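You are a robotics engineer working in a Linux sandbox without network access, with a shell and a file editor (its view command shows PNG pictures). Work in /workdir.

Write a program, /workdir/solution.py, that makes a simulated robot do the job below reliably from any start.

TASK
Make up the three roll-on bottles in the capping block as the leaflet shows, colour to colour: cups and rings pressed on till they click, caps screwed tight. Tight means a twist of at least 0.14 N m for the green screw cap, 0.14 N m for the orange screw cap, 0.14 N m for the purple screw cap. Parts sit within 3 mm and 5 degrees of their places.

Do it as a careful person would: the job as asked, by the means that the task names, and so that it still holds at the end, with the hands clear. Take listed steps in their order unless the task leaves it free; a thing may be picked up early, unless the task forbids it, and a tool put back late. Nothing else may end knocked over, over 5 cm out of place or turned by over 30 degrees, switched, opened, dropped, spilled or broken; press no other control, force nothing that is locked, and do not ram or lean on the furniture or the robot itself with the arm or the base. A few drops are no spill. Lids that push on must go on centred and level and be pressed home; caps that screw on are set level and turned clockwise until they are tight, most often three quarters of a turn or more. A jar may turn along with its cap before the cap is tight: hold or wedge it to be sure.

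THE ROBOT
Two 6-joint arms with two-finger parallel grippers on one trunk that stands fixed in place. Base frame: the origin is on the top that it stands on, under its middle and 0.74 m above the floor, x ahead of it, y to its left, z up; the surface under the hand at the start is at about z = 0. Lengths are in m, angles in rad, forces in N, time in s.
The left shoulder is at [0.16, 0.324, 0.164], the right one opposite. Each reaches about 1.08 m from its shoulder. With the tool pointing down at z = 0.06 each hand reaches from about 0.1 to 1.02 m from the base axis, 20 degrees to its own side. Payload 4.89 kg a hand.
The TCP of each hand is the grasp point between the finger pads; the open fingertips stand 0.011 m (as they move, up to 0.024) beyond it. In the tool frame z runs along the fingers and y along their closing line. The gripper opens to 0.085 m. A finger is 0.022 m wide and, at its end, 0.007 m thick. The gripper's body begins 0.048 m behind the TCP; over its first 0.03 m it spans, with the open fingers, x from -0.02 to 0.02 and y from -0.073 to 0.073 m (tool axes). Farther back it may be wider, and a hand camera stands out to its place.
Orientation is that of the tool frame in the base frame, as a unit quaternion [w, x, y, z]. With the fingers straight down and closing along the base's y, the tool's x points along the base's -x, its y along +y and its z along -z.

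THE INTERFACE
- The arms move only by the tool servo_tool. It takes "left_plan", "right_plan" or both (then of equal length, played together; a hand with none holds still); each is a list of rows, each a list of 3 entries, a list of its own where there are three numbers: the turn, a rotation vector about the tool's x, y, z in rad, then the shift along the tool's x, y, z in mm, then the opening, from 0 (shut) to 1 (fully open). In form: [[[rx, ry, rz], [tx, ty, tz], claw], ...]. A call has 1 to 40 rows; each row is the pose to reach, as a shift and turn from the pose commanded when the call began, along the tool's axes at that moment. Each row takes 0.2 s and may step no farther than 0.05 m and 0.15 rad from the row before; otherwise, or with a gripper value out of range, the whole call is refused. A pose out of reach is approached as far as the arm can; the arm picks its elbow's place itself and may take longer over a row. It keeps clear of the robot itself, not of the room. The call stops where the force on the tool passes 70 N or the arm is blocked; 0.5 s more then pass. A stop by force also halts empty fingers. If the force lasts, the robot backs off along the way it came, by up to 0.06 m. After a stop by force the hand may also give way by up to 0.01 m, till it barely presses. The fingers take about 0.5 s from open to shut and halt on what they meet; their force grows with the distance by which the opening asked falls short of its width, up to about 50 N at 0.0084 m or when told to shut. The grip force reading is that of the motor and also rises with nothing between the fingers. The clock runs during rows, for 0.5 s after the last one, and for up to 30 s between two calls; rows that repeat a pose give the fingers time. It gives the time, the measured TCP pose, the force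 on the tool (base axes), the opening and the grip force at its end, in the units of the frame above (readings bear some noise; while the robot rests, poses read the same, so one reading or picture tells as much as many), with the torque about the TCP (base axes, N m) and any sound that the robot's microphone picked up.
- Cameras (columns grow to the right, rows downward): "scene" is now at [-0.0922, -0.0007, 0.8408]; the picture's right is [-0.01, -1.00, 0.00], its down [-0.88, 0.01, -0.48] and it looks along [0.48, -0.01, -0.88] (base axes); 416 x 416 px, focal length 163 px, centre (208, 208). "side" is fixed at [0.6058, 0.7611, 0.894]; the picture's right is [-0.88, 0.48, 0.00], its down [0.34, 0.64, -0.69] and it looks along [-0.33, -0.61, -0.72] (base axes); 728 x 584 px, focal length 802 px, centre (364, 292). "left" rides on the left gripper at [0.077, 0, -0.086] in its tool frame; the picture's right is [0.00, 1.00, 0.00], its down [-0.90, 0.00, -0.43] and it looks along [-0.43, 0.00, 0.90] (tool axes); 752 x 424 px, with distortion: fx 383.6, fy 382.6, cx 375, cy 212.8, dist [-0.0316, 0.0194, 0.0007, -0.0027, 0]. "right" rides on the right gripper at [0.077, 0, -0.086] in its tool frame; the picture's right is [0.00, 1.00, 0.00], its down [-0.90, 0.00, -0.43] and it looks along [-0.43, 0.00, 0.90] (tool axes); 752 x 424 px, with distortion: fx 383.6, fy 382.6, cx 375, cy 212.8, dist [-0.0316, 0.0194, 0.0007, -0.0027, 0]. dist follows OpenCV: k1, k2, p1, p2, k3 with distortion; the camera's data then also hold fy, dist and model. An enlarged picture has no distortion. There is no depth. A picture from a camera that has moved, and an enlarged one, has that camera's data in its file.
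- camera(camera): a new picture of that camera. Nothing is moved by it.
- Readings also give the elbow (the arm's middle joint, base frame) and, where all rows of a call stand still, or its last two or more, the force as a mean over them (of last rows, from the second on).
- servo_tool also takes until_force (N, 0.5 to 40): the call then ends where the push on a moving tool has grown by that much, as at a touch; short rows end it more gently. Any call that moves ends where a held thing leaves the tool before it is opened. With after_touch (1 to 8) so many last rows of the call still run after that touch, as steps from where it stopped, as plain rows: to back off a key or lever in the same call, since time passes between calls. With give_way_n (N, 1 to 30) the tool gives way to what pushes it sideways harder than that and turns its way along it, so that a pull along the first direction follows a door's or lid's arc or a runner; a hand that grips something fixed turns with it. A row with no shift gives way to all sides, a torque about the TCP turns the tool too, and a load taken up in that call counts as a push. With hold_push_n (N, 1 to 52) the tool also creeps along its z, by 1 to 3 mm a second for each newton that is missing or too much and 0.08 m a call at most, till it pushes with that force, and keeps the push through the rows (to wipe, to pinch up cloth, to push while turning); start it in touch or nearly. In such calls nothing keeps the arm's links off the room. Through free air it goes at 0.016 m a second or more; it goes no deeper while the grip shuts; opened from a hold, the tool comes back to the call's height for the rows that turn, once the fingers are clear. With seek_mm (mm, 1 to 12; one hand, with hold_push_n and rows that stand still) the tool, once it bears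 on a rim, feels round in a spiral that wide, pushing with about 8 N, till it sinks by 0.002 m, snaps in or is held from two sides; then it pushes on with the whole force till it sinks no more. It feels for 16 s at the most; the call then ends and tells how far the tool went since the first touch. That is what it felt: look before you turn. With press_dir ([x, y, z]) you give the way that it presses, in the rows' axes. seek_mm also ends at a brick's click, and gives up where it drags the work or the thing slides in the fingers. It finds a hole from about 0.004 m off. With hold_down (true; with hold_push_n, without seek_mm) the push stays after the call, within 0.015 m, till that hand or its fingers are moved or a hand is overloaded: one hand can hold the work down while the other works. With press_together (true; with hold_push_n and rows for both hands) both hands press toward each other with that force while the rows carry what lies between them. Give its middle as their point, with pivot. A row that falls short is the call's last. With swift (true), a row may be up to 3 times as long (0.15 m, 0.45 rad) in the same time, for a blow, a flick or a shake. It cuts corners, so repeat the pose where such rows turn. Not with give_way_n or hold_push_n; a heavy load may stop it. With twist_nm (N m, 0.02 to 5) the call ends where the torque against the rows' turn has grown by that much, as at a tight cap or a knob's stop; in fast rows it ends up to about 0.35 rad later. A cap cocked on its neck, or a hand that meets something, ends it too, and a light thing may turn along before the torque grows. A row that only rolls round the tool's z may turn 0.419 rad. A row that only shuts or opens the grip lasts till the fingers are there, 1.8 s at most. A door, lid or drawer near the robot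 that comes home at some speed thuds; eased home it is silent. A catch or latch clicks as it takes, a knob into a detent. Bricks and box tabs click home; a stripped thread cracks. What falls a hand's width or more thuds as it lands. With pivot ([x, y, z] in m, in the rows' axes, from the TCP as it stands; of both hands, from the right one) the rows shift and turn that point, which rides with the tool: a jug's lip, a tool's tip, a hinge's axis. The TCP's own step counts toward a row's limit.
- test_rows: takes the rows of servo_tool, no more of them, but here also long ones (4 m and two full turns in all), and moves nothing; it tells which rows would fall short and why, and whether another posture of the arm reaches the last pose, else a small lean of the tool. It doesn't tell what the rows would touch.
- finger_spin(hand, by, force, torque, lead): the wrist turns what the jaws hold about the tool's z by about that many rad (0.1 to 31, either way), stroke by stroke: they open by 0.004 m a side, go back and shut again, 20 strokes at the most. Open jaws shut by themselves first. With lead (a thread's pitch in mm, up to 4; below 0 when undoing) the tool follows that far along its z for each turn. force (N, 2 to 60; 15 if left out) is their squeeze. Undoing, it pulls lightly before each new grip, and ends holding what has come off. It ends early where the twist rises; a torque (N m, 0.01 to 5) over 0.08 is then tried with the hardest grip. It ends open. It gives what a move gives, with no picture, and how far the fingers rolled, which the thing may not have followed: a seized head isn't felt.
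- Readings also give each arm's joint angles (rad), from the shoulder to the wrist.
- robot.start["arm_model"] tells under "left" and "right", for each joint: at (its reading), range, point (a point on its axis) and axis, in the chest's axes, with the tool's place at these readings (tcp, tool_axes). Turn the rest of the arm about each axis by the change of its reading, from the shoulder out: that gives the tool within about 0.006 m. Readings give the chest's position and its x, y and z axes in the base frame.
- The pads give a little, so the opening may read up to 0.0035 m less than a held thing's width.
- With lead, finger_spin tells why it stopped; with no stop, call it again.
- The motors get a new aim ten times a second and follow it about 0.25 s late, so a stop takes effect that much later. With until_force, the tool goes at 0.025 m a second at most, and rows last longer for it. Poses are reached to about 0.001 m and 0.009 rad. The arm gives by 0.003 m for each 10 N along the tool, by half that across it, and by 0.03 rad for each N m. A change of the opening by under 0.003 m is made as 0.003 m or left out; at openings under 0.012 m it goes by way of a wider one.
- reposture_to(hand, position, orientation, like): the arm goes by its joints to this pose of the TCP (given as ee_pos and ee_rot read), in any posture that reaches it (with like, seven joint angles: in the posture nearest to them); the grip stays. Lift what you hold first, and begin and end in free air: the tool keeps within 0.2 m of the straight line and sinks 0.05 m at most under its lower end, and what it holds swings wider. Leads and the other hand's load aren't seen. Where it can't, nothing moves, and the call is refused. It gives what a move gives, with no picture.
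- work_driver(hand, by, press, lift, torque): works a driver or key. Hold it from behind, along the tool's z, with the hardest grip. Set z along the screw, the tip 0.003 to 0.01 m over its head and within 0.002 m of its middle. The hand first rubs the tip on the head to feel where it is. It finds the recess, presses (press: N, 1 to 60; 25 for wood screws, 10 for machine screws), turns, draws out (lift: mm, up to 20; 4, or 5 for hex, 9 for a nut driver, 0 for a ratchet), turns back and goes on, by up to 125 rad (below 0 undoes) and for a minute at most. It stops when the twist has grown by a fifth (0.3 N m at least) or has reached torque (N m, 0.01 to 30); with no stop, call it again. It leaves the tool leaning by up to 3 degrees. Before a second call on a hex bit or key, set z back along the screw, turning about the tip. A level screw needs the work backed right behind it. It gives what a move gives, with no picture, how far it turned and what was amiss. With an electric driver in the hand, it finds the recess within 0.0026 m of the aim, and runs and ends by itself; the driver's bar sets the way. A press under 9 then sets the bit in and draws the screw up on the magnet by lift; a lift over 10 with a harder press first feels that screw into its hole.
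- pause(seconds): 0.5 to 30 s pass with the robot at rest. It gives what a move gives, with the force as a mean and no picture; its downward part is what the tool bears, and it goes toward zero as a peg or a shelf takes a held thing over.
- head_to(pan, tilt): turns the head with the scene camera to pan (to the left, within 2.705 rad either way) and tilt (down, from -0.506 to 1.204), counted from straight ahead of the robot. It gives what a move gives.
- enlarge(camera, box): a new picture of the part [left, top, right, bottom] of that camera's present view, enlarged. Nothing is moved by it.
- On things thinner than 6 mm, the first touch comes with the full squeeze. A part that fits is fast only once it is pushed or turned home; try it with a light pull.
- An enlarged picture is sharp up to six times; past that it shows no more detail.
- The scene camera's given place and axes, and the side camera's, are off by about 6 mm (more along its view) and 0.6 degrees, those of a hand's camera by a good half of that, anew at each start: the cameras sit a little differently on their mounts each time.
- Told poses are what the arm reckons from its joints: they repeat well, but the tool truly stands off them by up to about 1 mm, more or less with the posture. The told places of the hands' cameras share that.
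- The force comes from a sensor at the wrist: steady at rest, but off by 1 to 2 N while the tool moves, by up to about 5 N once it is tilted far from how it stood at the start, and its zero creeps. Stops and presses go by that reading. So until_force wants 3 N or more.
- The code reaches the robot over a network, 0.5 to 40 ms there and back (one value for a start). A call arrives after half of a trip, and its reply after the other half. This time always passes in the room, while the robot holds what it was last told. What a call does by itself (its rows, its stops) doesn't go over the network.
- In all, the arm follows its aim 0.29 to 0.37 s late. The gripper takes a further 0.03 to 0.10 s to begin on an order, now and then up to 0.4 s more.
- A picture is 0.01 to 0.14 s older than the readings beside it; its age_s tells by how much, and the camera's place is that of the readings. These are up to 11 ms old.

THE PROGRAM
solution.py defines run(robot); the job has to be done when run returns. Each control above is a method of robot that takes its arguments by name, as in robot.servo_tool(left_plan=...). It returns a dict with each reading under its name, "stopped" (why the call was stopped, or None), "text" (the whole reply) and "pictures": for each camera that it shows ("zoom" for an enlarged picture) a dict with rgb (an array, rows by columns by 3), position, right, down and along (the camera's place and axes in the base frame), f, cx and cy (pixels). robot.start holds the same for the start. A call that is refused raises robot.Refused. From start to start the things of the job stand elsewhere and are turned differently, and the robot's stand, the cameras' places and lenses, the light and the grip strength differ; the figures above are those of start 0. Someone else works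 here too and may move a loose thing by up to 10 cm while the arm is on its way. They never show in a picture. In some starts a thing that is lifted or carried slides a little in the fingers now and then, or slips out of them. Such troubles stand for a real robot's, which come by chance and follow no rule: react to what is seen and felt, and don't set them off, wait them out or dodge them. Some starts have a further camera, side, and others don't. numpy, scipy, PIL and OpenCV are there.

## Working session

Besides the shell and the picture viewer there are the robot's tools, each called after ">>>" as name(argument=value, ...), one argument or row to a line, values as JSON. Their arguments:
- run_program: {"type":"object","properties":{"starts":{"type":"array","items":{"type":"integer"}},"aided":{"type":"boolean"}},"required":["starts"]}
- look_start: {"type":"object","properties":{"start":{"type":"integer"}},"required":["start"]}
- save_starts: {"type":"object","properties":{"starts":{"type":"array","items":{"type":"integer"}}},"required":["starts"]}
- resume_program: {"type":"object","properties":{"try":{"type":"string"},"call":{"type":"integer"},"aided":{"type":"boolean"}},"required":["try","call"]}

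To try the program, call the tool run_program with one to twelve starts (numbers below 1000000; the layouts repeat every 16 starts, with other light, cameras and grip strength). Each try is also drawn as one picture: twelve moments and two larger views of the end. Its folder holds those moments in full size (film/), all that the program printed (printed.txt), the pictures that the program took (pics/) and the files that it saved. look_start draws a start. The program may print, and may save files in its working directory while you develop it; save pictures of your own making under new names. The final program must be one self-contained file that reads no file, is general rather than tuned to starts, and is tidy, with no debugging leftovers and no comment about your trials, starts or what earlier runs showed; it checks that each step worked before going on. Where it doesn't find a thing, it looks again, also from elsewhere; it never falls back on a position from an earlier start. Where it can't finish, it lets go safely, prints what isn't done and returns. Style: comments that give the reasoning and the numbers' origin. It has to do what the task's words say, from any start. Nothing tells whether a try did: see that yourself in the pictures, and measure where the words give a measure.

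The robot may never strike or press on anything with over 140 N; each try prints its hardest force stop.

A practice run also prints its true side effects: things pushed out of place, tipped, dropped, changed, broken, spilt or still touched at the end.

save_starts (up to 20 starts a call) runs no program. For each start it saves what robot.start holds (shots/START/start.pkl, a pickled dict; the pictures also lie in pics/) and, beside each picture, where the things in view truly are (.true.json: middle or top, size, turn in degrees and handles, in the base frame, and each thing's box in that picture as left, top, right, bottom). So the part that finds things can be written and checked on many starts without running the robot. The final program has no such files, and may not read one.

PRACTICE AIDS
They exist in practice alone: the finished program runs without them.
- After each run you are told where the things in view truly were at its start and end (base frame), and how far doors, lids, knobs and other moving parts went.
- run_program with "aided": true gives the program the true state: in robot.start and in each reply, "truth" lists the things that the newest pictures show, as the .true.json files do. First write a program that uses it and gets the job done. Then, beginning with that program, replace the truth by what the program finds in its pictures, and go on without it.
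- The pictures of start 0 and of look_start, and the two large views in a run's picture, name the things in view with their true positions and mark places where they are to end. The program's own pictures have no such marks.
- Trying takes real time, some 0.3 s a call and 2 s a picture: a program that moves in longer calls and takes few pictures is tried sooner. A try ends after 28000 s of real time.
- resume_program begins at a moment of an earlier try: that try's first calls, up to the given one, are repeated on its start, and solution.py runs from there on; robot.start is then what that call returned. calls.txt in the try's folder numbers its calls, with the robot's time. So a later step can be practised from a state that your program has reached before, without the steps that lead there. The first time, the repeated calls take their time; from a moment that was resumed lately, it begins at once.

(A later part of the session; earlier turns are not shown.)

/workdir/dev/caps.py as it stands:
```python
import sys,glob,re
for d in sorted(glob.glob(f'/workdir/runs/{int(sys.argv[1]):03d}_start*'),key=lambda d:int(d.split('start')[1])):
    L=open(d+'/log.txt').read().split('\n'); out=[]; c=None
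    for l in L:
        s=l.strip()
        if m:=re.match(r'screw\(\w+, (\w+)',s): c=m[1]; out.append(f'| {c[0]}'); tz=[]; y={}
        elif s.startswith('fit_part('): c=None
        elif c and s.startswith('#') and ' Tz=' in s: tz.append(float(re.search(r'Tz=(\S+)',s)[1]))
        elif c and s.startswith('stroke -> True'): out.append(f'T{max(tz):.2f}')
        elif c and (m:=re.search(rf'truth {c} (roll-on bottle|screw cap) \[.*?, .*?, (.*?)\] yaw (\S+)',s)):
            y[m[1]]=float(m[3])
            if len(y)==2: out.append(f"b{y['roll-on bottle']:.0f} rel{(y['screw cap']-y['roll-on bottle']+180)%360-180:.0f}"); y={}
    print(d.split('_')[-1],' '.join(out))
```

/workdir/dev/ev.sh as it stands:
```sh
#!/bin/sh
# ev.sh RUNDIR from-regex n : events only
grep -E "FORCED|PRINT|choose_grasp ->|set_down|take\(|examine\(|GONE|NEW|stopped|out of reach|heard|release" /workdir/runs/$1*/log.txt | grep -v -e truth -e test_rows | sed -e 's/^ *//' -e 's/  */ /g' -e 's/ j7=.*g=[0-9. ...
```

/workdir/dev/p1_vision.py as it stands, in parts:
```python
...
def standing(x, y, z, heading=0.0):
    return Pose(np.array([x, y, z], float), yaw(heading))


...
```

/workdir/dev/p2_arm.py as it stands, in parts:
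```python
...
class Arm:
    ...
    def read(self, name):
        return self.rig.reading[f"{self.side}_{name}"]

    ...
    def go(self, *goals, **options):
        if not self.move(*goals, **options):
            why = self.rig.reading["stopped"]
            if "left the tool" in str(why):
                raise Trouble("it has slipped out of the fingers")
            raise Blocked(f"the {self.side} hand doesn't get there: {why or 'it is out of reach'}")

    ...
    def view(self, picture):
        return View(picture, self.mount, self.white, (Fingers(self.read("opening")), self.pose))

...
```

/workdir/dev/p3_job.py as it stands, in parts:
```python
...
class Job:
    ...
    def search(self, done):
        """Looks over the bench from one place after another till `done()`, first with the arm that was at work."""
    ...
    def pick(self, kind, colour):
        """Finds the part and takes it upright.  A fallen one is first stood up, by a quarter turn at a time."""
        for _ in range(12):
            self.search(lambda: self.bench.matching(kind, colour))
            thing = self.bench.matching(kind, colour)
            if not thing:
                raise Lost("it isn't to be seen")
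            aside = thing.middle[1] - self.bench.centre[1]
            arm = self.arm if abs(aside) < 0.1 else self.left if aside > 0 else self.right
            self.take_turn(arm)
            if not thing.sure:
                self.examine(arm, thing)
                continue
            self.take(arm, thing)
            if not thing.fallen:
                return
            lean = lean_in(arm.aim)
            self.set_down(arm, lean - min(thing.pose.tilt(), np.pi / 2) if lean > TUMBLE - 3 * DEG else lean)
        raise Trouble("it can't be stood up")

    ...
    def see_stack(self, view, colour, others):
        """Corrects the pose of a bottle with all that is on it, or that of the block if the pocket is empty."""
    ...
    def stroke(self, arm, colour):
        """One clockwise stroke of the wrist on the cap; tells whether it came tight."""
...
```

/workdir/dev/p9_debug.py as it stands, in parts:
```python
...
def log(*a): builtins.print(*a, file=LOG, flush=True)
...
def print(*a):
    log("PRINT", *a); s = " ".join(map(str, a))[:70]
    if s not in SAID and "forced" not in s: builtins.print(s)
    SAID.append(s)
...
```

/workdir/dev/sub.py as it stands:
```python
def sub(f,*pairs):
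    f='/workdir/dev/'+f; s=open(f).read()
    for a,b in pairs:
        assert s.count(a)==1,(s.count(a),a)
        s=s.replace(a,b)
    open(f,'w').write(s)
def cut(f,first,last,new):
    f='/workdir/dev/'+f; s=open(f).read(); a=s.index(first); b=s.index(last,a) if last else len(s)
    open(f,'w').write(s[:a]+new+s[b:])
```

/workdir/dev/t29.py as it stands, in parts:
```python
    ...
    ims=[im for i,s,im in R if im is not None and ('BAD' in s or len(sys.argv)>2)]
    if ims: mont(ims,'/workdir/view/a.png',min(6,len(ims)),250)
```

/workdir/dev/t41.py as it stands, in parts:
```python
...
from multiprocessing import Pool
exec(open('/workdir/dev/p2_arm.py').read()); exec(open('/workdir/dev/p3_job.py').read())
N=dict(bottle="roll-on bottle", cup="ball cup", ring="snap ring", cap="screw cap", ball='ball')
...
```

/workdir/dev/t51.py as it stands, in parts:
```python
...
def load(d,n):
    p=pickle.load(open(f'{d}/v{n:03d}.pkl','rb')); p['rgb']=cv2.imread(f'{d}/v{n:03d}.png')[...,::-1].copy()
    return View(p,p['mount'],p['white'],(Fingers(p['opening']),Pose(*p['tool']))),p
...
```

>>> run_program(
  starts=[100,101,102,103,104,105,106,107,108,109,110,111],
  aided=true,
)

```text
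start 100: the program ran to its end; ended at 837 s after 381 calls; force stops 0; side effects: none; picture: runs/025_start100/film.png
truly, at the start (base frame, m): green roll-on bottle middle [0.415, 0.274, 0.048], turned -87.0 degrees; roller ball middle [0.254, 0.375, 0.022], turned 175.0 degrees; orange roll-on bottle middle [0.407, 0.19, 0.048], turned -106.0 degrees; roller ball middle [0.246, 0.29, 0.022], turned 175.0 degrees; purple roll-on bottle middle [0.423, 0.359, 0.048], turned -91.0 degrees; roller ball middle [0.238, 0.206, 0.022], turned 175.0 degrees; green ball cup middle [0.323, 0.198, 0.018], turned -95.0 degrees; green snap ring middle [0.281, -0.372, 0.014], turned -86.0 degrees; green screw cap middle [0.384, -0.279, 0.03], turned -86.0 degrees; orange ball cup middle [0.339, 0.367, 0.018], turned -95.0 degrees; orange snap ring middle [0.268, -0.203, 0.014], turned -86.0 degrees; orange screw cap middle [0.39, -0.364, 0.03], turned -86.0 degrees; purple ball cup middle [0.331, 0.282, 0.018], turned -95.0 degrees; purple snap ring middle [0.274, -0.287, 0.014], turned -86.0 degrees; purple screw cap middle [0.377, -0.194, 0.03], turned -86.0 degrees; leaflet middle [0.604, 0.022, 0.133], turned -85.0 degrees
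truly, at the end (base frame, m): green roll-on bottle middle [0.345, 0.079, 0.054], turned -90.0 degrees; roller ball middle [0.345, 0.079, 0.105], turned -179.0 degrees; orange roll-on bottle middle [0.345, 0.001, 0.054], turned -90.0 degrees; roller ball middle [0.345, 0.001, 0.105], turned -156.0 degrees; purple roll-on bottle middle [0.345, -0.077, 0.054], turned -90.0 degrees; roller ball middle [0.345, -0.077, 0.105], turned -157.0 degrees; green ball cup middle [0.345, 0.079, 0.095], turned -95.0 degrees; green snap ring middle [0.345, 0.079, 0.105], turned -161.0 degrees; green screw cap middle [0.345, 0.079, 0.102], turned -145.0 degrees; orange ball cup middle [0.345, 0.001, 0.095], turned -95.0 degrees; orange snap ring middle [0.345, 0.001, 0.105], turned -101.0 degrees; orange screw cap middle [0.345, 0.001, 0.102], turned -160.0 degrees; purple ball cup middle [0.345, -0.077, 0.095], turned -96.0 degrees; purple snap ring middle [0.345, -0.077, 0.105], turned -145.0 degrees; purple screw cap middle [0.345, -0.077, 0.102], turned -82.0 degrees; capping block middle [0.345, 0.0, 0.018], turned -90.0 degrees
green: done
orange: done
purple: done

start 101: the program ran to its end; ended at 851 s after 377 calls; force stops 0; side effects: none; picture: runs/025_start101/film.png
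truly, at the start (base frame, m): green roll-on bottle middle [0.428, 0.266, 0.048], turned -80.0 degrees; roller ball middle [0.256, 0.346, 0.022], turned -178.0 degrees; orange roll-on bottle middle [0.43, 0.181, 0.048], turned -99.0 degrees; roller ball middle [0.258, 0.261, 0.022], turned -178.0 degrees; purple roll-on bottle middle [0.426, 0.351, 0.048], turned -84.0 degrees; roller ball middle [0.261, 0.176, 0.022], turned -178.0 degrees; green ball cup middle [0.346, 0.178, 0.018], turned -88.0 degrees; green snap ring middle [0.37, -0.415, 0.014], turned -91.0 degrees; green screw cap middle [0.482, -0.332, 0.03], turned -91.0 degrees; orange ball cup middle [0.341, 0.348, 0.018], turned -88.0 degrees; orange snap ring middle [0.374, -0.245, 0.014], turned -91.0 degrees; orange screw cap middle [0.48, -0.417, 0.03], turned -91.0 degrees; purple ball cup middle [0.343, 0.263, 0.018], turned -88.0 degrees; purple snap ring middle [0.372, -0.33, 0.014], turned -91.0 degrees; purple screw cap middle [0.484, -0.247, 0.03], turned -91.0 degrees; leaflet middle [0.597, 0.075, 0.133], turned -89.0 degrees
truly, at the end (base frame, m): green roll-on bottle middle [0.345, 0.029, 0.054], turned -90.0 degrees; roller ball middle [0.345, 0.029, 0.105], turned 150.0 degrees; orange roll-on bottle middle [0.345, -0.051, 0.054], turned -90.0 degrees; roller ball middle [0.345, -0.051, 0.105], turned -178.0 degrees; purple roll-on bottle middle [0.345, -0.127, 0.054], turned -90.0 degrees; roller ball middle [0.345, -0.127, 0.105], turned -164.0 degrees; green ball cup middle [0.345, 0.029, 0.095], turned -89.0 degrees; green snap ring middle [0.345, 0.029, 0.105], turned -167.0 degrees; green screw cap middle [0.345, 0.029, 0.102], turned -156.0 degrees; orange ball cup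 middle [0.345, -0.051, 0.095], turned -89.0 degrees; orange snap ring middle [0.345, -0.051, 0.105], turned -92.0 degrees; orange screw cap middle [0.345, -0.051, 0.102], turned -162.0 degrees; purple ball cup middle [0.345, -0.127, 0.095], turned -89.0 degrees; purple snap ring middle [0.345, -0.127, 0.105], turned -151.0 degrees; purple screw cap middle [0.345, -0.127, 0.102], turned -91.0 degrees; capping block middle [0.345, -0.05, 0.018], turned -90.0 degrees
green: done
orange: done
purple: done

start 102: the program ran to its end; ended at 844 s after 379 calls; force stops 0; side effects: none; picture: runs/025_start102/film.png
truly, at the start (base frame, m): green roll-on bottle middle [0.414, 0.251, 0.048], turned -87.0 degrees; roller ball middle [0.252, 0.35, 0.022], turned 175.0 degrees; orange roll-on bottle middle [0.408, 0.166, 0.048], turned -106.0 degrees; roller ball middle [0.245, 0.265, 0.022], turned 175.0 degrees; purple roll-on bottle middle [0.421, 0.336, 0.048], turned -91.0 degrees; roller ball middle [0.238, 0.18, 0.022], turned 175.0 degrees; green ball cup middle [0.323, 0.173, 0.018], turned -95.0 degrees; green snap ring middle [0.303, -0.418, 0.014], turned -94.0 degrees; green screw cap middle [0.419, -0.34, 0.03], turned -94.0 degrees; orange ball cup middle [0.337, 0.343, 0.018], turned -95.0 degrees; orange snap ring middle [0.315, -0.248, 0.014], turned -94.0 degrees; orange screw cap middle [0.413, -0.425, 0.03], turned -94.0 degrees; purple ball cup middle [0.33, 0.258, 0.018], turned -95.0 degrees; purple snap ring middle [0.309, -0.333, 0.014], turned -94.0 degrees; purple screw cap middle [0.424, -0.255, 0.03], turned -94.0 degrees; leaflet middle [0.614, 0.033, 0.133], turned -90.0 degrees
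truly, at the end (base frame, m): green roll-on bottle middle [0.345, 0.028, 0.054], turned -90.0 degrees; roller ball middle [0.345, 0.028, 0.105], turned -180.0 degrees; orange roll-on bottle middle [0.345, -0.05, 0.054], turned -90.0 degrees; roller ball middle [0.345, -0.05, 0.105], turned -162.0 degrees; purple roll-on bottle middle [0.345, -0.129, 0.054], turned -90.0 degrees; roller ball middle [0.345, -0.129, 0.105], turned -171.0 degrees; green ball cup middle [0.345, 0.028, 0.095], turned -95.0 degrees; green snap ring middle [0.345, 0.028, 0.105], turned -169.0 degrees; green screw cap middle [0.345, 0.028, 0.102], turned -153.0 degrees; orange ball cup middle [0.345, -0.05, 0.095], turned -95.0 degrees; orange snap ring middle [0.345, -0.05, 0.105], turned -94.0 degrees; orange screw cap middle [0.345, -0.05, 0.102], turned -166.0 degrees; purple ball cup middle [0.345, -0.129, 0.095], turned -98.0 degrees; purple snap ring middle [0.345, -0.129, 0.105], turned -153.0 degrees; purple screw cap middle [0.345, -0.129, 0.102], turned -89.0 degrees; capping block middle [0.345, -0.05, 0.018], turned -90.0 degrees
green: done
orange: done
purple: done

start 103: the program ran to its end; ended at 840 s after 378 calls; force stops 0; side effects: none; picture: runs/025_start103/film.png
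truly, at the start (base frame, m): green roll-on bottle middle [0.449, 0.291, 0.048], turned -81.0 degrees; roller ball middle [0.277, 0.373, 0.022], turned -179.0 degrees; orange roll-on bottle middle [0.45, 0.206, 0.048], turned -100.0 degrees; roller ball middle [0.279, 0.288, 0.022], turned -179.0 degrees; purple roll-on bottle middle [0.447, 0.376, 0.048], turned -85.0 degrees; roller ball middle [0.28, 0.203, 0.022], turned -179.0 degrees; green ball cup middle [0.365, 0.205, 0.018], turned -89.0 degrees; green snap ring middle [0.328, -0.431, 0.014], turned -85.0 degrees; green screw cap middle [0.43, -0.337, 0.03], turned -85.0 degrees; orange ball cup middle [0.362, 0.375, 0.018], turned -89.0 degrees; orange snap ring middle [0.313, -0.262, 0.014], turned -85.0 degrees; orange screw cap middle [0.437, -0.422, 0.03], turned -85.0 degrees; purple ball cup middle [0.364, 0.29, 0.018], turned -89.0 degrees; purple snap ring middle [0.32, -0.347, 0.014], turned -85.0 degrees; purple screw cap middle [0.422, -0.252, 0.03], turned -85.0 degrees; leaflet middle [0.61, 0.025, 0.133], turned -90.0 degrees
truly, at the end (base frame, m): green roll-on bottle middle [0.345, 0.027, 0.054], turned -90.0 degrees; roller ball middle [0.345, 0.027, 0.105], turned -151.0 degrees; orange roll-on bottle middle [0.345, -0.05, 0.054], turned -91.0 degrees; roller ball middle [0.345, -0.05, 0.105], turned -134.0 degrees; purple roll-on bottle middle [0.345, -0.128, 0.054], turned -91.0 degrees; roller ball middle [0.345, -0.128, 0.105], turned -140.0 degrees; green ball cup middle [0.345, 0.027, 0.095], turned -89.0 degrees; green snap ring middle [0.345, 0.027, 0.105], turned -159.0 degrees; green screw cap middle [0.345, 0.027, 0.102], turned -174.0 degrees; orange ball cup middle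 [0.345, -0.05, 0.095], turned -90.0 degrees; orange snap ring middle [0.345, -0.05, 0.105], turned -86.0 degrees; orange screw cap middle [0.345, -0.05, 0.102], turned -172.0 degrees; purple ball cup middle [0.345, -0.128, 0.095], turned -90.0 degrees; purple snap ring middle [0.345, -0.128, 0.105], turned -146.0 degrees; purple screw cap middle [0.345, -0.128, 0.102], turned -84.0 degrees; capping block middle [0.345, -0.05, 0.018], turned -90.0 degrees
green: done
orange: done
purple: done

start 104: the program ran to its end; ended at 845 s after 381 calls; force stops 0; side effects: none; picture: runs/025_start104/film.png
truly, at the start (base frame, m): green roll-on bottle middle [0.392, 0.257, 0.048], turned -73.0 degrees; roller ball middle [0.21, 0.313, 0.022], turned -171.0 degrees; orange roll-on bottle middle [0.405, 0.173, 0.048], turned -92.0 degrees; roller ball middle [0.224, 0.229, 0.022], turned -171.0 degrees; purple roll-on bottle middle [0.378, 0.341, 0.048], turned -77.0 degrees; roller ball middle [0.238, 0.146, 0.022], turned -171.0 degrees; green ball cup middle [0.322, 0.159, 0.018], turned -81.0 degrees; green snap ring middle [0.283, -0.42, 0.014], turned -91.0 degrees; green screw cap middle [0.394, -0.336, 0.03], turned -91.0 degrees; orange ball cup middle [0.294, 0.327, 0.018], turned -81.0 degrees; orange snap ring middle [0.285, -0.25, 0.014], turned -91.0 degrees; orange screw cap middle [0.393, -0.421, 0.03], turned -91.0 degrees; purple ball cup middle [0.308, 0.243, 0.018], turned -81.0 degrees; purple snap ring middle [0.284, -0.335, 0.014], turned -91.0 degrees; purple screw cap middle [0.395, -0.251, 0.03], turned -91.0 degrees; leaflet middle [0.59, 0.125, 0.133], turned -94.0 degrees
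truly, at the end (base frame, m): green roll-on bottle middle [0.345, 0.028, 0.054], turned -90.0 degrees; roller ball middle [0.345, 0.028, 0.105], turned -141.0 degrees; orange roll-on bottle middle [0.345, -0.051, 0.054], turned -90.0 degrees; roller ball middle [0.345, -0.051, 0.105], turned -170.0 degrees; purple roll-on bottle middle [0.345, -0.128, 0.054], turned -90.0 degrees; roller ball middle [0.345, -0.128, 0.105], turned -178.0 degrees; green ball cup middle [0.345, 0.028, 0.095], turned -80.0 degrees; green snap ring middle [0.345, 0.028, 0.105], turned -166.0 degrees; green screw cap middle [0.345, 0.028, 0.102], turned -144.0 degrees; orange ball cup middle [0.345, -0.051, 0.095], turned -80.0 degrees; orange snap ring middle [0.345, -0.051, 0.105], turned -91.0 degrees; orange screw cap middle [0.345, -0.051, 0.102], turned -165.0 degrees; purple ball cup middle [0.345, -0.128, 0.095], turned -80.0 degrees; purple snap ring middle [0.345, -0.128, 0.105], turned -150.0 degrees; purple screw cap middle [0.345, -0.128, 0.102], turned -88.0 degrees; capping block middle [0.345, -0.05, 0.018], turned -90.0 degrees
green: done
orange: done
purple: done

start 105: the program ran to its end; ended at 912 s after 413 calls; force stops 0; side effects: none; picture: runs/025_start105/film.png
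truly, at the start (base frame, m): green roll-on bottle middle [0.391, 0.295, 0.048], turned -68.0 degrees; orange roll-on bottle middle [0.413, 0.213, 0.048], turned -87.0 degrees; roller ball middle [0.227, 0.253, 0.022], turned -166.0 degrees; purple roll-on bottle middle [0.37, 0.378, 0.048], turned -72.0 degrees; roller ball middle [0.248, 0.171, 0.022], turned -166.0 degrees; green ball cup middle [0.33, 0.192, 0.018], turned -76.0 degrees; green snap ring middle [0.302, -0.428, 0.014], turned -94.0 degrees; green screw cap middle [0.418, -0.35, 0.03], turned -94.0 degrees; orange ball cup middle [0.288, 0.357, 0.018], turned -76.0 degrees; orange snap ring middle [0.314, -0.258, 0.014], turned -94.0 degrees; orange screw cap middle [0.412, -0.435, 0.03], turned -94.0 degrees; purple ball cup middle [0.309, 0.274, 0.018], turned -76.0 degrees; purple snap ring middle [0.308, -0.343, 0.014], turned -94.0 degrees; purple screw cap middle [0.423, -0.265, 0.03], turned -94.0 degrees; leaflet middle [0.608, 0.034, 0.133], turned -88.0 degrees; capping block middle [0.345, -0.05, 0.018], turned -90.0 degrees
truly, at the end (base frame, m): green roll-on bottle middle [0.345, 0.028, 0.054], turned -90.0 degrees; roller ball middle [0.345, 0.028, 0.105], turned -124.0 degrees; orange roll-on bottle middle [0.345, -0.049, 0.054], turned -90.0 degrees; roller ball middle [0.345, -0.049, 0.105], turned -150.0 degrees; purple roll-on bottle middle [0.345, -0.129, 0.054], turned -90.0 degrees; roller ball middle [0.345, -0.129, 0.105], turned -165.0 degrees; green ball cup middle [0.345, 0.028, 0.095], turned -76.0 degrees; green snap ring middle [0.345, 0.028, 0.105], turned -168.0 degrees; green screw cap middle [0.345, 0.028, 0.102], turned -153.0 degrees; orange ball cup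 middle [0.345, -0.049, 0.095], turned -78.0 degrees; orange snap ring middle [0.345, -0.049, 0.105], turned -94.0 degrees; orange screw cap middle [0.345, -0.049, 0.102], turned -168.0 degrees; purple ball cup middle [0.345, -0.129, 0.095], turned -78.0 degrees; purple snap ring middle [0.345, -0.129, 0.105], turned 176.0 degrees; purple screw cap middle [0.345, -0.129, 0.102], turned -89.0 degrees; capping block middle [0.345, -0.05, 0.018], turned -90.0 degrees
green bottle: it has slipped out of the fingers
green: done
orange: done
purple: done

start 106: the program ran to its end; ended at 871 s after 386 calls; force stops 0; side effects: none; picture: runs/025_start106/film.png
truly, at the start (base frame, m): green roll-on bottle middle [0.442, 0.172, 0.048], turned -85.0 degrees; roller ball middle [0.277, 0.266, 0.022], turned 177.0 degrees; orange roll-on bottle middle [0.438, 0.087, 0.048], turned -104.0 degrees; roller ball middle [0.273, 0.181, 0.022], turned 177.0 degrees; purple roll-on bottle middle [0.447, 0.257, 0.048], turned -89.0 degrees; roller ball middle [0.268, 0.096, 0.022], turned 177.0 degrees; green ball cup middle [0.353, 0.092, 0.018], turned -93.0 degrees; green snap ring middle [0.28, -0.468, 0.014], turned -87.0 degrees; green screw cap middle [0.385, -0.377, 0.03], turned -87.0 degrees; orange ball cup middle [0.362, 0.261, 0.018], turned -93.0 degrees; orange snap ring middle [0.27, -0.299, 0.014], turned -87.0 degrees; orange screw cap middle [0.39, -0.462, 0.03], turned -87.0 degrees; purple ball cup middle [0.357, 0.176, 0.018], turned -93.0 degrees; purple snap ring middle [0.275, -0.383, 0.014], turned -87.0 degrees; purple screw cap middle [0.38, -0.293, 0.03], turned -87.0 degrees; leaflet middle [0.609, 0.004, 0.133],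 turned -88.0 degrees
truly, at the end (base frame, m): green roll-on bottle middle [0.345, -0.022, 0.054], turned -90.0 degrees; roller ball middle [0.345, -0.022, 0.105], turned 175.0 degrees; orange roll-on bottle middle [0.345, -0.1, 0.054], turned -90.0 degrees; roller ball middle [0.345, -0.1, 0.105], turned -162.0 degrees; purple roll-on bottle middle [0.345, -0.179, 0.054], turned -90.0 degrees; roller ball middle [0.345, -0.179, 0.105], turned -179.0 degrees; green ball cup middle [0.345, -0.022, 0.095], turned -93.0 degrees; green snap ring middle [0.345, -0.022, 0.105], turned -162.0 degrees; green screw cap middle [0.345, -0.022, 0.102], turned -87.0 degrees; orange ball cup middle [0.345, -0.1, 0.095], turned -94.0 degrees; orange snap ring middle [0.345, -0.1, 0.105], turned -87.0 degrees; orange screw cap middle [0.345, -0.1, 0.102], turned -159.0 degrees; purple ball cup middle [0.345, -0.179, 0.095], turned -94.0 degrees; purple snap ring middle [0.345, -0.179, 0.105], turned -132.0 degrees; purple screw cap middle [0.345, -0.179, 0.102], turned -80.0 degrees; capping block middle [0.345, -0.1, 0.018], turned -90.0 degrees
green cap: it has been moved
green: done
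orange: done
purple: done

start 107: the program ran to its end; ended at 921 s after 399 calls; force stops 0; side effects: none; picture: runs/025_start107/film.png
truly, at the start (base frame, m): green roll-on bottle middle [0.423, 0.285, 0.048], turned -73.0 degrees; roller ball middle [0.241, 0.342, 0.022], turned -171.0 degrees; orange roll-on bottle middle [0.436, 0.201, 0.048], turned -92.0 degrees; roller ball middle [0.255, 0.258, 0.022], turned -171.0 degrees; purple roll-on bottle middle [0.409, 0.369, 0.048], turned -77.0 degrees; roller ball middle [0.268, 0.174, 0.022], turned -171.0 degrees; green ball cup middle [0.352, 0.188, 0.018], turned -81.0 degrees; green snap ring middle [0.291, -0.41, 0.014], turned -91.0 degrees; green screw cap middle [0.402, -0.326, 0.03], turned -91.0 degrees; orange ball cup middle [0.325, 0.356, 0.018], turned -81.0 degrees; orange snap ring middle [0.293, -0.24, 0.014], turned -91.0 degrees; orange screw cap middle [0.401, -0.411, 0.03], turned -91.0 degrees; purple ball cup middle [0.339, 0.272, 0.018], turned -81.0 degrees; purple snap ring middle [0.292, -0.325, 0.014], turned -91.0 degrees; purple screw cap middle [0.403, -0.241, 0.03], turned -91.0 degrees; leaflet middle [0.608, 0.02, 0.133], turned -88.0 degrees
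truly, at the end (base frame, m): green roll-on bottle middle [0.345, 0.028, 0.054], turned -90.0 degrees; roller ball middle [0.345, 0.028, 0.105], turned -133.0 degrees; orange roll-on bottle middle [0.345, -0.051, 0.054], turned -90.0 degrees; roller ball middle [0.345, -0.051, 0.105], turned -171.0 degrees; purple roll-on bottle middle [0.345, -0.129, 0.054], turned -90.0 degrees; roller ball middle [0.345, -0.129, 0.105], turned -164.0 degrees; green ball cup middle [0.345, 0.028, 0.095], turned -80.0 degrees; green snap ring middle [0.345, 0.028, 0.105], turned -165.0 degrees; green screw cap middle [0.345, 0.028, 0.102], turned -161.0 degrees; orange ball cup middle [0.345, -0.051, 0.095], turned -80.0 degrees; orange snap ring middle [0.345, -0.051, 0.105], turned -91.0 degrees; orange screw cap middle [0.345, -0.051, 0.102], turned 175.0 degrees; purple ball cup middle [0.345, -0.129, 0.095], turned -81.0 degrees; purple snap ring middle [0.345, -0.129, 0.105], turned -151.0 degrees; purple screw cap middle [0.345, -0.129, 0.102], turned -92.0 degrees; capping block middle [0.345, -0.05, 0.018], turned -90.0 degrees
orange bottle: it has slipped out of the fingers
green: done
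orange: done
purple: done

start 108: the program ran to its end; ended at 859 s after 380 calls; force stops 0; side effects: none; picture: runs/025_start108/film.png
truly, at the start (base frame, m): green roll-on bottle middle [0.422, 0.271, 0.048], turned -85.0 degrees; roller ball middle [0.257, 0.365, 0.022], turned 177.0 degrees; orange roll-on bottle middle [0.418, 0.186, 0.048], turned -104.0 degrees; roller ball middle [0.253, 0.28, 0.022], turned 177.0 degrees; purple roll-on bottle middle [0.427, 0.356, 0.048], turned -89.0 degrees; roller ball middle [0.248, 0.195, 0.022], turned 177.0 degrees; green ball cup middle [0.333, 0.19, 0.018], turned -93.0 degrees; green snap ring middle [0.36, -0.436, 0.014], turned -86.0 degrees; green screw cap middle [0.463, -0.343, 0.03], turned -86.0 degrees; orange ball cup middle [0.342, 0.36, 0.018], turned -93.0 degrees; orange snap ring middle [0.347, -0.267, 0.014], turned -86.0 degrees; orange screw cap middle [0.469, -0.428, 0.03], turned -86.0 degrees; purple ball cup middle [0.338, 0.275, 0.018], turned -93.0 degrees; purple snap ring middle [0.353, -0.352, 0.014], turned -86.0 degrees; purple screw cap middle [0.457, -0.259, 0.03], turned -86.0 degrees; leaflet middle [0.608, 0.032, 0.133], turned -91.0 degrees
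truly, at the end (base frame, m): green roll-on bottle middle [0.345, 0.027, 0.054], turned -90.0 degrees; roller ball middle [0.345, 0.027, 0.105], turned -179.0 degrees; orange roll-on bottle middle [0.345, -0.051, 0.054], turned -91.0 degrees; roller ball middle [0.345, -0.051, 0.105], turned -175.0 degrees; purple roll-on bottle middle [0.345, -0.129, 0.054], turned -90.0 degrees; roller ball middle [0.345, -0.129, 0.105], turned -168.0 degrees; green ball cup middle [0.345, 0.027, 0.095], turned -94.0 degrees; green snap ring middle [0.345, 0.027, 0.105], turned -167.0 degrees; green screw cap middle [0.345, 0.027, 0.102], turned -176.0 degrees; orange ball cup middle [0.345, -0.051, 0.095], turned -94.0 degrees; orange snap ring middle [0.345, -0.051, 0.105], turned -78.0 degrees; orange screw cap middle [0.345, -0.051, 0.102], turned -176.0 degrees; purple ball cup middle [0.345, -0.129, 0.095], turned -97.0 degrees; purple snap ring middle [0.345, -0.129, 0.105], turned -146.0 degrees; purple screw cap middle [0.345, -0.129, 0.102], turned -79.0 degrees; capping block middle [0.345, -0.05, 0.018], turned -90.0 degrees
green: done
orange: done
purple: done

start 109: the program ran to its end; ended at 837 s after 374 calls; force stops 0; side effects: none; picture: runs/025_start109/film.png
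truly, at the start (base frame, m): green roll-on bottle middle [0.439, 0.244, 0.048], turned -89.0 degrees; roller ball middle [0.28, 0.348, 0.022], turned 173.0 degrees; orange roll-on bottle middle [0.429, 0.16, 0.048], turned -108.0 degrees; roller ball middle [0.27, 0.264, 0.022], turned 173.0 degrees; purple roll-on bottle middle [0.449, 0.329, 0.048], turned -93.0 degrees; roller ball middle [0.26, 0.179, 0.022], turned 173.0 degrees; green ball cup middle [0.345, 0.169, 0.018], turned -97.0 degrees; green snap ring middle [0.336, -0.437, 0.014], turned -86.0 degrees; green screw cap middle [0.44, -0.344, 0.03], turned -86.0 degrees; orange ball cup middle [0.364, 0.338, 0.018], turned -97.0 degrees; orange snap ring middle [0.324, -0.267, 0.014], turned -86.0 degrees; orange screw cap middle [0.446, -0.429, 0.03], turned -86.0 degrees; purple ball cup middle [0.354, 0.254, 0.018], turned -97.0 degrees; purple snap ring middle [0.33, -0.352, 0.014], turned -86.0 degrees; purple screw cap middle [0.433, -0.259, 0.03], turned -86.0 degrees; leaflet middle [0.61, 0.025, 0.133], turned -90.0 degrees
truly, at the end (base frame, m): green roll-on bottle middle [0.345, 0.027, 0.054], turned -90.0 degrees; roller ball middle [0.345, 0.027, 0.105], turned 163.0 degrees; orange roll-on bottle middle [0.345, -0.051, 0.054], turned -90.0 degrees; purple roll-on bottle middle [0.345, -0.129, 0.054], turned -90.0 degrees; green ball cup middle [0.345, 0.027, 0.095], turned -97.0 degrees; green snap ring middle [0.345, 0.027, 0.105], turned -162.0 degrees; green screw cap middle [0.345, 0.027, 0.102], turned -175.0 degrees; orange ball cup middle [0.345, -0.051, 0.095], turned -97.0 degrees; orange snap ring middle [0.345, -0.051, 0.105], turned -85.0 degrees; orange screw cap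 middle [0.345, -0.051, 0.102], turned -173.0 degrees; purple ball cup middle [0.345, -0.129, 0.095], turned -96.0 degrees; purple snap ring middle [0.345, -0.129, 0.105], turned -146.0 degrees; purple screw cap middle [0.345, -0.129, 0.102], turned -79.0 degrees; capping block middle [0.345, -0.05, 0.018], turned -90.0 degrees; leaflet middle [0.61, 0.025, 0.133], turned -90.0 degrees; parts board middle [0.39, -0.348, 0.004], turned -86.0 degrees
green: done
orange: done
purple: done

start 110: the program ran to its end; ended at 828 s after 375 calls; force stops 0; side effects: none; picture: runs/025_start110/film.png
truly, at the start (base frame, m): green roll-on bottle middle [0.437, 0.249, 0.048], turned -76.0 degrees; roller ball middle [0.259, 0.318, 0.022], turned -174.0 degrees; orange roll-on bottle middle [0.445, 0.165, 0.048], turned -95.0 degrees; roller ball middle [0.267, 0.233, 0.022], turned -174.0 degrees; purple roll-on bottle middle [0.428, 0.334, 0.048], turned -80.0 degrees; roller ball middle [0.276, 0.148, 0.022], turned -174.0 degrees; green ball cup middle [0.36, 0.157, 0.018], turned -84.0 degrees; green snap ring middle [0.345, -0.426, 0.014], turned -90.0 degrees; green screw cap middle [0.455, -0.342, 0.03], turned -90.0 degrees; orange ball cup middle [0.344, 0.326, 0.018], turned -84.0 degrees; orange snap ring middle [0.346, -0.256, 0.014], turned -90.0 degrees; orange screw cap middle [0.455, -0.427, 0.03], turned -90.0 degrees; purple ball cup middle [0.352, 0.241, 0.018], turned -84.0 degrees; purple snap ring middle [0.345, -0.341, 0.014], turned -90.0 degrees; purple screw cap middle [0.456, -0.257, 0.03], turned -90.0 degrees; leaflet middle [0.608, 0.068, 0.133], turned -91.0 degrees
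truly, at the end (base frame, m): green roll-on bottle middle [0.345, 0.028, 0.054], turned -90.0 degrees; roller ball middle [0.345, 0.028, 0.105], turned 161.0 degrees; orange roll-on bottle middle [0.345, -0.05, 0.054], turned -90.0 degrees; roller ball middle [0.345, -0.05, 0.105], turned -172.0 degrees; purple roll-on bottle middle [0.345, -0.128, 0.054], turned -90.0 degrees; roller ball middle [0.345, -0.128, 0.105], turned -145.0 degrees; green ball cup middle [0.345, 0.028, 0.095], turned -84.0 degrees; green snap ring middle [0.345, 0.028, 0.105], turned -166.0 degrees; green screw cap middle [0.345, 0.028, 0.102], turned -145.0 degrees; orange ball cup middle [0.345, -0.05, 0.095], turned -85.0 degrees; orange snap ring middle [0.345, -0.05, 0.105], turned -90.0 degrees; orange screw cap middle [0.345, -0.05, 0.102], turned -164.0 degrees; purple ball cup middle [0.345, -0.128, 0.095], turned -85.0 degrees; purple snap ring middle [0.345, -0.128, 0.105], turned -150.0 degrees; purple screw cap middle [0.345, -0.128, 0.102], turned -88.0 degrees; capping block middle [0.345, -0.05, 0.018], turned -90.0 degrees
green: done
orange: done
purple: done

start 111: the program ran to its end; ended at 869 s after 384 calls; force stops 0; side effects: none; picture: runs/025_start111/film.png
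truly, at the start (base frame, m): green roll-on bottle middle [0.425, 0.267, 0.048], turned -76.0 degrees; roller ball middle [0.246, 0.333, 0.022], turned -174.0 degrees; orange roll-on bottle middle [0.434, 0.183, 0.048], turned -95.0 degrees; roller ball middle [0.256, 0.249, 0.022], turned -174.0 degrees; purple roll-on bottle middle [0.415, 0.352, 0.048], turned -80.0 degrees; roller ball middle [0.265, 0.164, 0.022], turned -174.0 degrees; green ball cup middle [0.35, 0.173, 0.018], turned -84.0 degrees; green snap ring middle [0.286, -0.426, 0.014], turned -93.0 degrees; green screw cap middle [0.4, -0.347, 0.03], turned -93.0 degrees; orange ball cup middle [0.331, 0.342, 0.018], turned -84.0 degrees; orange snap ring middle [0.295, -0.256, 0.014], turned -93.0 degrees; orange screw cap middle [0.395, -0.432, 0.03], turned -93.0 degrees; purple ball cup middle [0.34, 0.258, 0.018], turned -84.0 degrees; purple snap ring middle [0.29, -0.341, 0.014], turned -93.0 degrees; purple screw cap middle [0.405, -0.262, 0.03], turned -93.0 degrees; leaflet middle [0.605, 0.028, 0.133], turned -90.0 degrees
truly, at the end (base frame, m): green roll-on bottle middle [0.345, 0.027, 0.054], turned -90.0 degrees; roller ball middle [0.345, 0.027, 0.105], turned -145.0 degrees; orange roll-on bottle middle [0.344, -0.051, 0.054], turned -90.0 degrees; roller ball middle [0.344, -0.051, 0.105], turned -178.0 degrees; purple roll-on bottle middle [0.344, -0.129, 0.054], turned -90.0 degrees; roller ball middle [0.344, -0.129, 0.105], turned 179.0 degrees; green ball cup middle [0.345, 0.027, 0.095], turned -84.0 degrees; green snap ring middle [0.345, 0.027, 0.105], turned -173.0 degrees; green screw cap middle [0.345, 0.027, 0.102], turned -157.0 degrees; orange ball cup middle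 [0.344, -0.051, 0.095], turned -84.0 degrees; orange snap ring middle [0.344, -0.051, 0.105], turned -94.0 degrees; orange screw cap middle [0.344, -0.051, 0.102], turned -169.0 degrees; purple ball cup middle [0.344, -0.129, 0.095], turned -83.0 degrees; purple snap ring middle [0.344, -0.129, 0.105], turned -139.0 degrees; purple screw cap middle [0.344, -0.129, 0.102], turned -89.0 degrees; capping block middle [0.345, -0.05, 0.018], turned -90.0 degrees
green: done
orange: done
purple: done
```

```bash
cd /workdir && cat > dev/marg.py <<'E'
import sys,glob,re,numpy as np,collections
D=collections.defaultdict(list)
for run in sys.argv[1:]:
  for d in sorted(glob.glob(f'/workdir/runs/{int(run):03d}_start*')):
    ctx='';kind='';n=d.split('/')[-1]
    for l in open(d+'/log.txt'):
        s=l.strip()
        if m:=re.match(r'fit_part\((\w+)',s): kind=m[1]
        elif m:=re.match(r'(see_held|measure|see_stack|press|screw|set_in|inspect|take|stroke)\(',s): ctx=m[1]; best=0
        elif s.startswith('see_stack ->'): ctx='top'
        elif m:=re.match(r'find view(\d+) .*agree=([\d.]+)\) moved \[(.*?)\]',s):
            if ctx=='see_held': best=max(best,float(m[2])); last=(best,n,m[1]); continue
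            D[ctx,kind].append((float(m[2]),n,m[1]))
        elif m:=re.match(r'calibrate\(\) -> .*, ([\d.]+)\] \[',s): D['calib',''].append((float(m[1]),n,''))
        elif m:=re.match(r'NEW <\w+ (\w+) .* s=([\d.]+)>',s): D['survey',m[1]].append((float(m[2]),n,''))
        elif 'seek_mm' in s: D['seek',kind].append((0,n,s[:5]))
        elif "'hold_push_n': 50" in s: D['push50',kind].append((0,n,s[:5]))
        if s.startswith('see_stack(') and 'last' in dir() and last: D['held',kind].append(last); last=None
        if "'heard'" in s and (m:=re.search(r"'heard': '(.*?)'",s)): D['heard '+m[1],kind+' '+ctx].append((0,n,''))
for k in sorted(D):
    v=sorted(D[k]); print(*k,len(v),'med',v[len(v)//2][0],'low',[(a,b[2:].replace('_start','/'),c) for a,b,c in v[:2]])
E
python dev/marg.py 24 25; python dev/caps.py 25 | cut -c1-150
```

```text
calib  44 med 1.0 low [(0.9625, '5/110', ''), (0.9685535, '4/67', '')]
heard snap cup press 66 med 0 low [(0, '4/1', ''), (0, '4/1', '')]
heard snap ring press 66 med 0 low [(0, '4/1', ''), (0, '4/1', '')]
held ball 66 med 0.92 low [(0.77, '4/82', '165'), (0.78, '5/101', '188')]
held bottle 66 med 0.65 low [(0.52, '4/67', '74'), (0.52, '4/84', '54')]
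held cap 66 med 0.86 low [(0.75, '5/111', '351'), (0.76, '5/107', '286')]
held cup 66 med 0.56 low [(0.48, '5/111', '128'), (0.49, '4/84', '88')]
held ring 66 med 0.86 low [(0.64, '5/100', '205'), (0.74, '4/42', '200')]
measure ball 132 med 1.0 low [(0.89, '4/67', '164'), (0.89, '4/84', '154')]
measure bottle 142 med 0.72 low [(0.53, '4/67', '70'), (0.58, '4/84', '50')]
measure cap 132 med 0.84 low [(0.7, '5/103', '259'), (0.7, '5/111', '347')]
measure cup 132 med 0.64 low [(0.47, '5/107', '142'), (0.5, '4/84', '134')]
measure ring 132 med 0.78 low [(0.63, '4/84', '251'), (0.63, '5/101', '242')]
see_stack ball 132 med 0.67 low [(0.57, '4/67', '219'), (0.57, '4/84', '164')]
see_stack bottle 132 med 0.95 low [(0.6, '4/84', '60'), (0.62, '4/41', '60')]
see_stack cap 267 med 0.78 low [(0.52, '4/48', '327'), (0.55, '4/48', '373')]
see_stack cup 132 med 0.68 low [(0.49, '4/84', '144'), (0.5, '4/67', '114')]
see_stack ring 132 med 0.69 low [(0.53, '4/84', '221'), (0.53, '5/105', '244')]
seek cap 2 med 0 low [(0, '4/48', '#306 '), (0, '5/106', '#319 ')]
seek ring 5 med 0 low [(0, '4/48', '#244 '), (0, '4/67', '#234 ')]
survey ball 66 med 1.0 low [(0.91, '4/54', ''), (0.94, '4/82', '')]
survey bottle 66 med 0.86 low [(0.4, '5/111', ''), (0.44, '5/107', '')]
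survey cap 66 med 0.64 low [(0.5, '4/82', ''), (0.53, '4/42', '')]
survey cup 66 med 1.07 low [(0.74, '4/7', ''), (0.76, '4/41', '')]
survey ring 66 med 0.63 low [(0.34, '5/105', ''), (0.38, '5/110', '')]
top ball 66 med 0.94 low [(0.89, '4/67', '219'), (0.9, '4/67', '174')]
top bottle 66 med 0.7 low [(0.6, '4/84', '60'), (0.64, '4/41', '60')]
top cap 201 med 0.86 low [(0.75, '5/105', '405'), (0.76, '5/105', '411')]
top cup 66 med 0.64 low [(0.55, '4/84', '94'), (0.55, '5/104', '134')]
top ring 66 med 0.81 low [(0.69, '4/42', '206'), (0.71, '5/104', '253')]
start100 | g T0.27 b-100 rel-55 b-90 rel-55 | o T0.38 b-100 rel-70 b-90 rel-70 | p T0.39 b-100 rel8 b-90 rel8
start101 | g T0.17 b-99 rel-66 b-90 rel-66 | o T0.22 b-100 rel-71 b-90 rel-72 | p T0.25 b-100 rel-1 b-90 rel-1
start102 | g T0.36 b-100 rel-62 b-90 rel-63 | o T0.23 b-99 rel-76 b-90 rel-76 | p T0.20 b-99 rel1 b-90 rel1
start103 | g T0.26 b-100 rel-84 b-90 rel-84 | o T0.23 b-100 rel-81 b-91 rel-81 | p T0.23 b-99 rel6 b-91 rel7
start104 | g T0.21 b-98 rel-53 b-90 rel-54 | o T0.23 b-99 rel-75 b-90 rel-75 | p T0.24 b-98 rel2 b-90 rel2
start105 | g T0.29 b-100 rel-63 b-90 rel-63 | o T0.36 b-100 rel-78 b-90 rel-78 | p T0.28 b-100 rel1 b-90 rel1
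start106 | g T0.26 b-99 rel3 b-90 rel3 | o T0.23 b-100 rel-68 b-90 rel-69 | p T0.24 b-98 rel10 b-90 rel10
start107 | g T0.24 b-100 rel-71 b-90 rel-71 | o T0.30 b-100 rel-95 b-90 rel-95 | p T0.23 b-100 rel-1 b-90 rel-2
start108 | g T0.26 b-99 rel-85 b-90 rel-86 | o T0.25 b-99 rel-86 b-91 rel-85 | p T0.26 b-99 rel12 b-90 rel11
start109 | g T0.22 b-99 rel-85 b-90 rel-85 | o T0.23 b-99 rel-84 b-90 rel-83 | p T0.21 b-99 rel11 b-90 rel11
start110 | g T0.23 b-100 rel-55 b-90 rel-55 | o T0.20 b-100 rel-74 b-90 rel-74 | p T0.21 b-100 rel3 b-90 rel2
start111 | g T0.29 b-100 rel-67 b-90 rel-67 | o T0.34 b-100 rel-78 b-90 rel-79 | p T0.26 b-99 rel1 b-90 rel1
```

```bash
cd /workdir && python - <<'E'
import pickle,re,glob,numpy as np
s=pickle.load(open('shots/3/start.pkl','rb')); print([k for k in s if not k.startswith(('left','right'))], 'twist' in s.get('text',''))
# zero readings and final readings per tight stroke
Z=[]
for d in sorted(glob.glob('runs/02[45]_start*')):
    L=[l.strip() for l in open(d+'/log.txt')]
    for i,l in enumerate(L):
        if l.startswith('stroke -> True'):
            j=max(k for k in range(i) if L[k].startswith('stroke('))
            tz=[float(re.search(r'Tz=(\S+)',x)[1]) for x in L[j:i] if ' Tz=' in x]
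            Z.append((tz[-2],tz[0],tz[1],tz[-1],d[5:],tz))
Z.sort()
for z in Z[:6]: print(z[4],z[5])
A=np.array([z[:4] for z in Z]); print('zero',A[:,1].mean(),A[:,1].std(),'gripped',A[:,2].mean(),A[:,2].std(),'after',A[:,3].mean(),A[:,3].std(),'diff',(A[:,1]-A[:,3]).std(), 'min final-after',np.sort(A[:,0]-A[:,3])[:5])
E
grep -h NEW runs/025_start105/log.txt runs/025_start111/log.txt | grep -e "s=0.[345]" | cut -c1-130; grep -n "camera" runs/025_start105/log.txt | sed -n 9,13p
```

```text
['stopped', 'text', 't', 'chest position', 'chest axes', 'pictures', 'arm_model'] False
025_start101 [-0.05, -0.04, -0.03, 0.12, 0.17, 0.0]
025_start110 [-0.03, -0.02, -0.03, -0.04, 0.01, 0.2, -0.03]
025_start102 [-0.02, -0.01, -0.02, -0.01, -0.01, 0.2, -0.01]
024_start82 [-0.01, -0.01, 0.0, -0.02, 0.0, 0.05, 0.2, -0.01]
025_start104 [-0.04, -0.04, -0.06, 0.0, 0.16, 0.21, -0.01]
025_start110 [-0.02, -0.02, -0.04, -0.04, -0.02, 0.0, 0.21, -0.05]
zero 0.0006060606060606062 0.016776497618989587 gripped 0.0006060606060606066 0.01650333188386679 after 0.004090909090909091 0.01696496146047411 diff 0.01419479463303407 min final-after [0.17 0.19 0.19 0.21 0.21]
    NEW <orange ring [ 313.1 -258.1    8. ] h=0.0 lean=[ 0. -0.] mid=[ 313.1 -258.1   13.6] tilt=0 s=0.59>
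    NEW <orange cap [ 411.9 -435.2    8. ] h=0.0 lean=[ 0. -0.] mid=[ 411.9 -435.2   30. ] tilt=0 s=0.57>
    NEW <green cap [ 417.2 -350.2    8. ] h=0.0 lean=[-0. -0.] mid=[ 417.2 -350.2   30. ] tilt=0 s=0.53>
    NEW <purple ring [ 307.3 -342.8    8. ] h=0.0 lean=[ 0. -0.] mid=[ 307.3 -342.8   13.6] tilt=0 s=0.44>
    NEW <green ring [ 302.2 -430.8    8. ] h=0.0 lean=[0. 0.] mid=[ 302.2 -430.8   13.6] tilt=0 s=0.34>
    NEW <purple bottle [415.3 351.7   8. ] h=10.7 lean=[-0.  0.] mid=[415.3 351.7  48. ] tilt=0 s=0.40>
    NEW <green ring [ 286.  -425.8    8. ] h=-0.0 lean=[ 0. -0.] mid=[ 286.  -425.8   13.6] tilt=0 s=0.58>
    NEW <green cap [ 400.5 -347.3    8. ] h=-0.0 lean=[-0. -0.] mid=[ 400.5 -347.3   30. ] tilt=0 s=0.58>
    NEW <purple cap [ 405.5 -262.5    8. ] h=0.0 lean=[ 0. -0.] mid=[ 405.5 -262.5   30. ] tilt=0 s=0.58>
    NEW <purple ring [ 290.7 -341.     8. ] h=0.0 lean=[ 0. -0.] mid=[ 290.7 -341.    13.6] tilt=0 s=0.57>
27:    #19 camera left
29:    #21 camera left
33:    #23 camera left
45:    #25 camera right
61:      #29 camera left
```

```bash
cd /workdir && python - <<'E'
import sys; sys.path.insert(0,'dev')
from sub import *
sub('p3_job.py',('''            for _ in range(12):
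                arm.go(arm.aim @ standing(0, 0, 0, 0.07))''','''            for _ in range(18):
                arm.go(arm.aim @ standing(0, 0, 0, 0.045))'''))
import cv2,numpy as np,re
L=open('runs/025_start111/log.txt').read().split('\n'); i=[k for k,l in enumerate(L) if 'NEW <purple bottle' in l][0]
n=[re.search(r'#(\d+) camera',l)[1] for l in L[:i] if re.search(r'#(\d+) camera',l)][-1]; print(n)
cv2.imwrite('view/a.png',np.vstack([cv2.imread('runs/025_start105/v025.png'),cv2.imread(f'runs/025_start111/v{int(n):03d}.png')]))
E
cat dev/t41.py
```

```text
23
# survey with the real Bench.take_in on logged lookout views
from dv import *
import re
from multiprocessing import Pool
exec(open('/workdir/dev/p2_arm.py').read()); exec(open('/workdir/dev/p3_job.py').read())
N=dict(bottle="roll-on bottle", cup="ball cup", ring="snap ring", cap="screw cap", ball='ball')
def one(d):
    s=int(d.split('start')[1]); T=truth(s)
    B=[t['centre'] for t in T if t['name']=='capping block']
    B=standing(B[0][0],B[0][1],0) if B else Pose(*[o for f in fits(d) for o in f['others'] if o[0]=='block'][0][1])
    ns=[int(f[-7:-4]) for f in sorted(glob.glob(d+'/v0[2-4]*.pkl'))]
    ns=[n for n in ns if abs(pickle.load(open(f'{d}/v{n:03d}.pkl','rb'))['tool'][0][2]-0.29)<0.005][:4]
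    b=Bench(); b.block=B; b.slots=dict(green=1,orange=0,purple=-1)
    for n in ns:
        v=vload(d,n); L=spot_labels(v)
        b.take_in(v,None)
    err=[]
    if not b.loose: return d+" none"
    for t in b.loose:
        c=[np.array(x['centre']) for x in T if (x['name']==f'{t.colour} {N[t.kind]}' or t.kind=='ball' and 'ball' in x['name'] and 'cup' not in x['name'])]
        err.append(min([np.linalg.norm(t.middle-x) for x in c],default=np.nan)*1000)
    return f"{d[-11:]} views {len(ns)} found {len(b.loose)} minscore {min(t.score for t in b.loose):.2f} maxerr {np.nanmax(err):.1f}"
if __name__=='__main__': print('\n'.join(Pool(2).map(one,sorted(sum([glob.glob(f'/workdir/runs/{a}_start*') for a in sys.argv[1:]],[])),1)))
```

View /workdir/view/a.png

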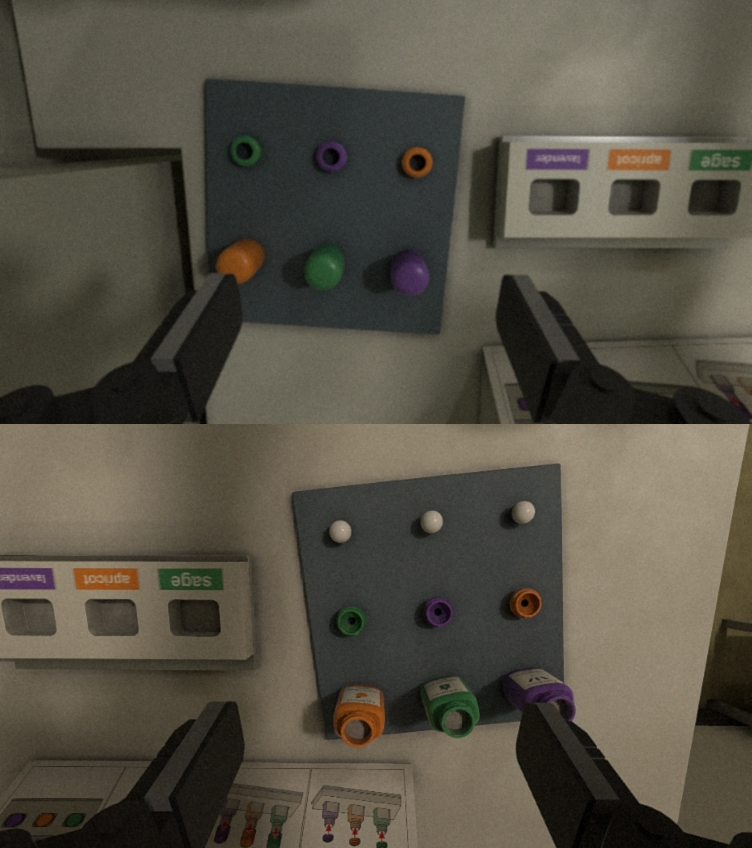

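```bash
cd /workdir && for s in 025_start105 025_start107 024_start1 024_start67; do echo == $s; W=150 sh dev/ev.sh $s/ "left the tool" 9; done 2>&1 | sed 's/stopped in row.*//'
```

```text
== 025_start105
grep: /workdir/runs/025_start105/*/log.txt: No such file or directory
== 025_start107
grep: /workdir/runs/025_start107/*/log.txt: No such file or directory
== 024_start1
grep: /workdir/runs/024_start1/*/log.txt: No such file or directory
== 024_start67
grep: /workdir/runs/024_start67/*/log.txt: No such file or directory
```

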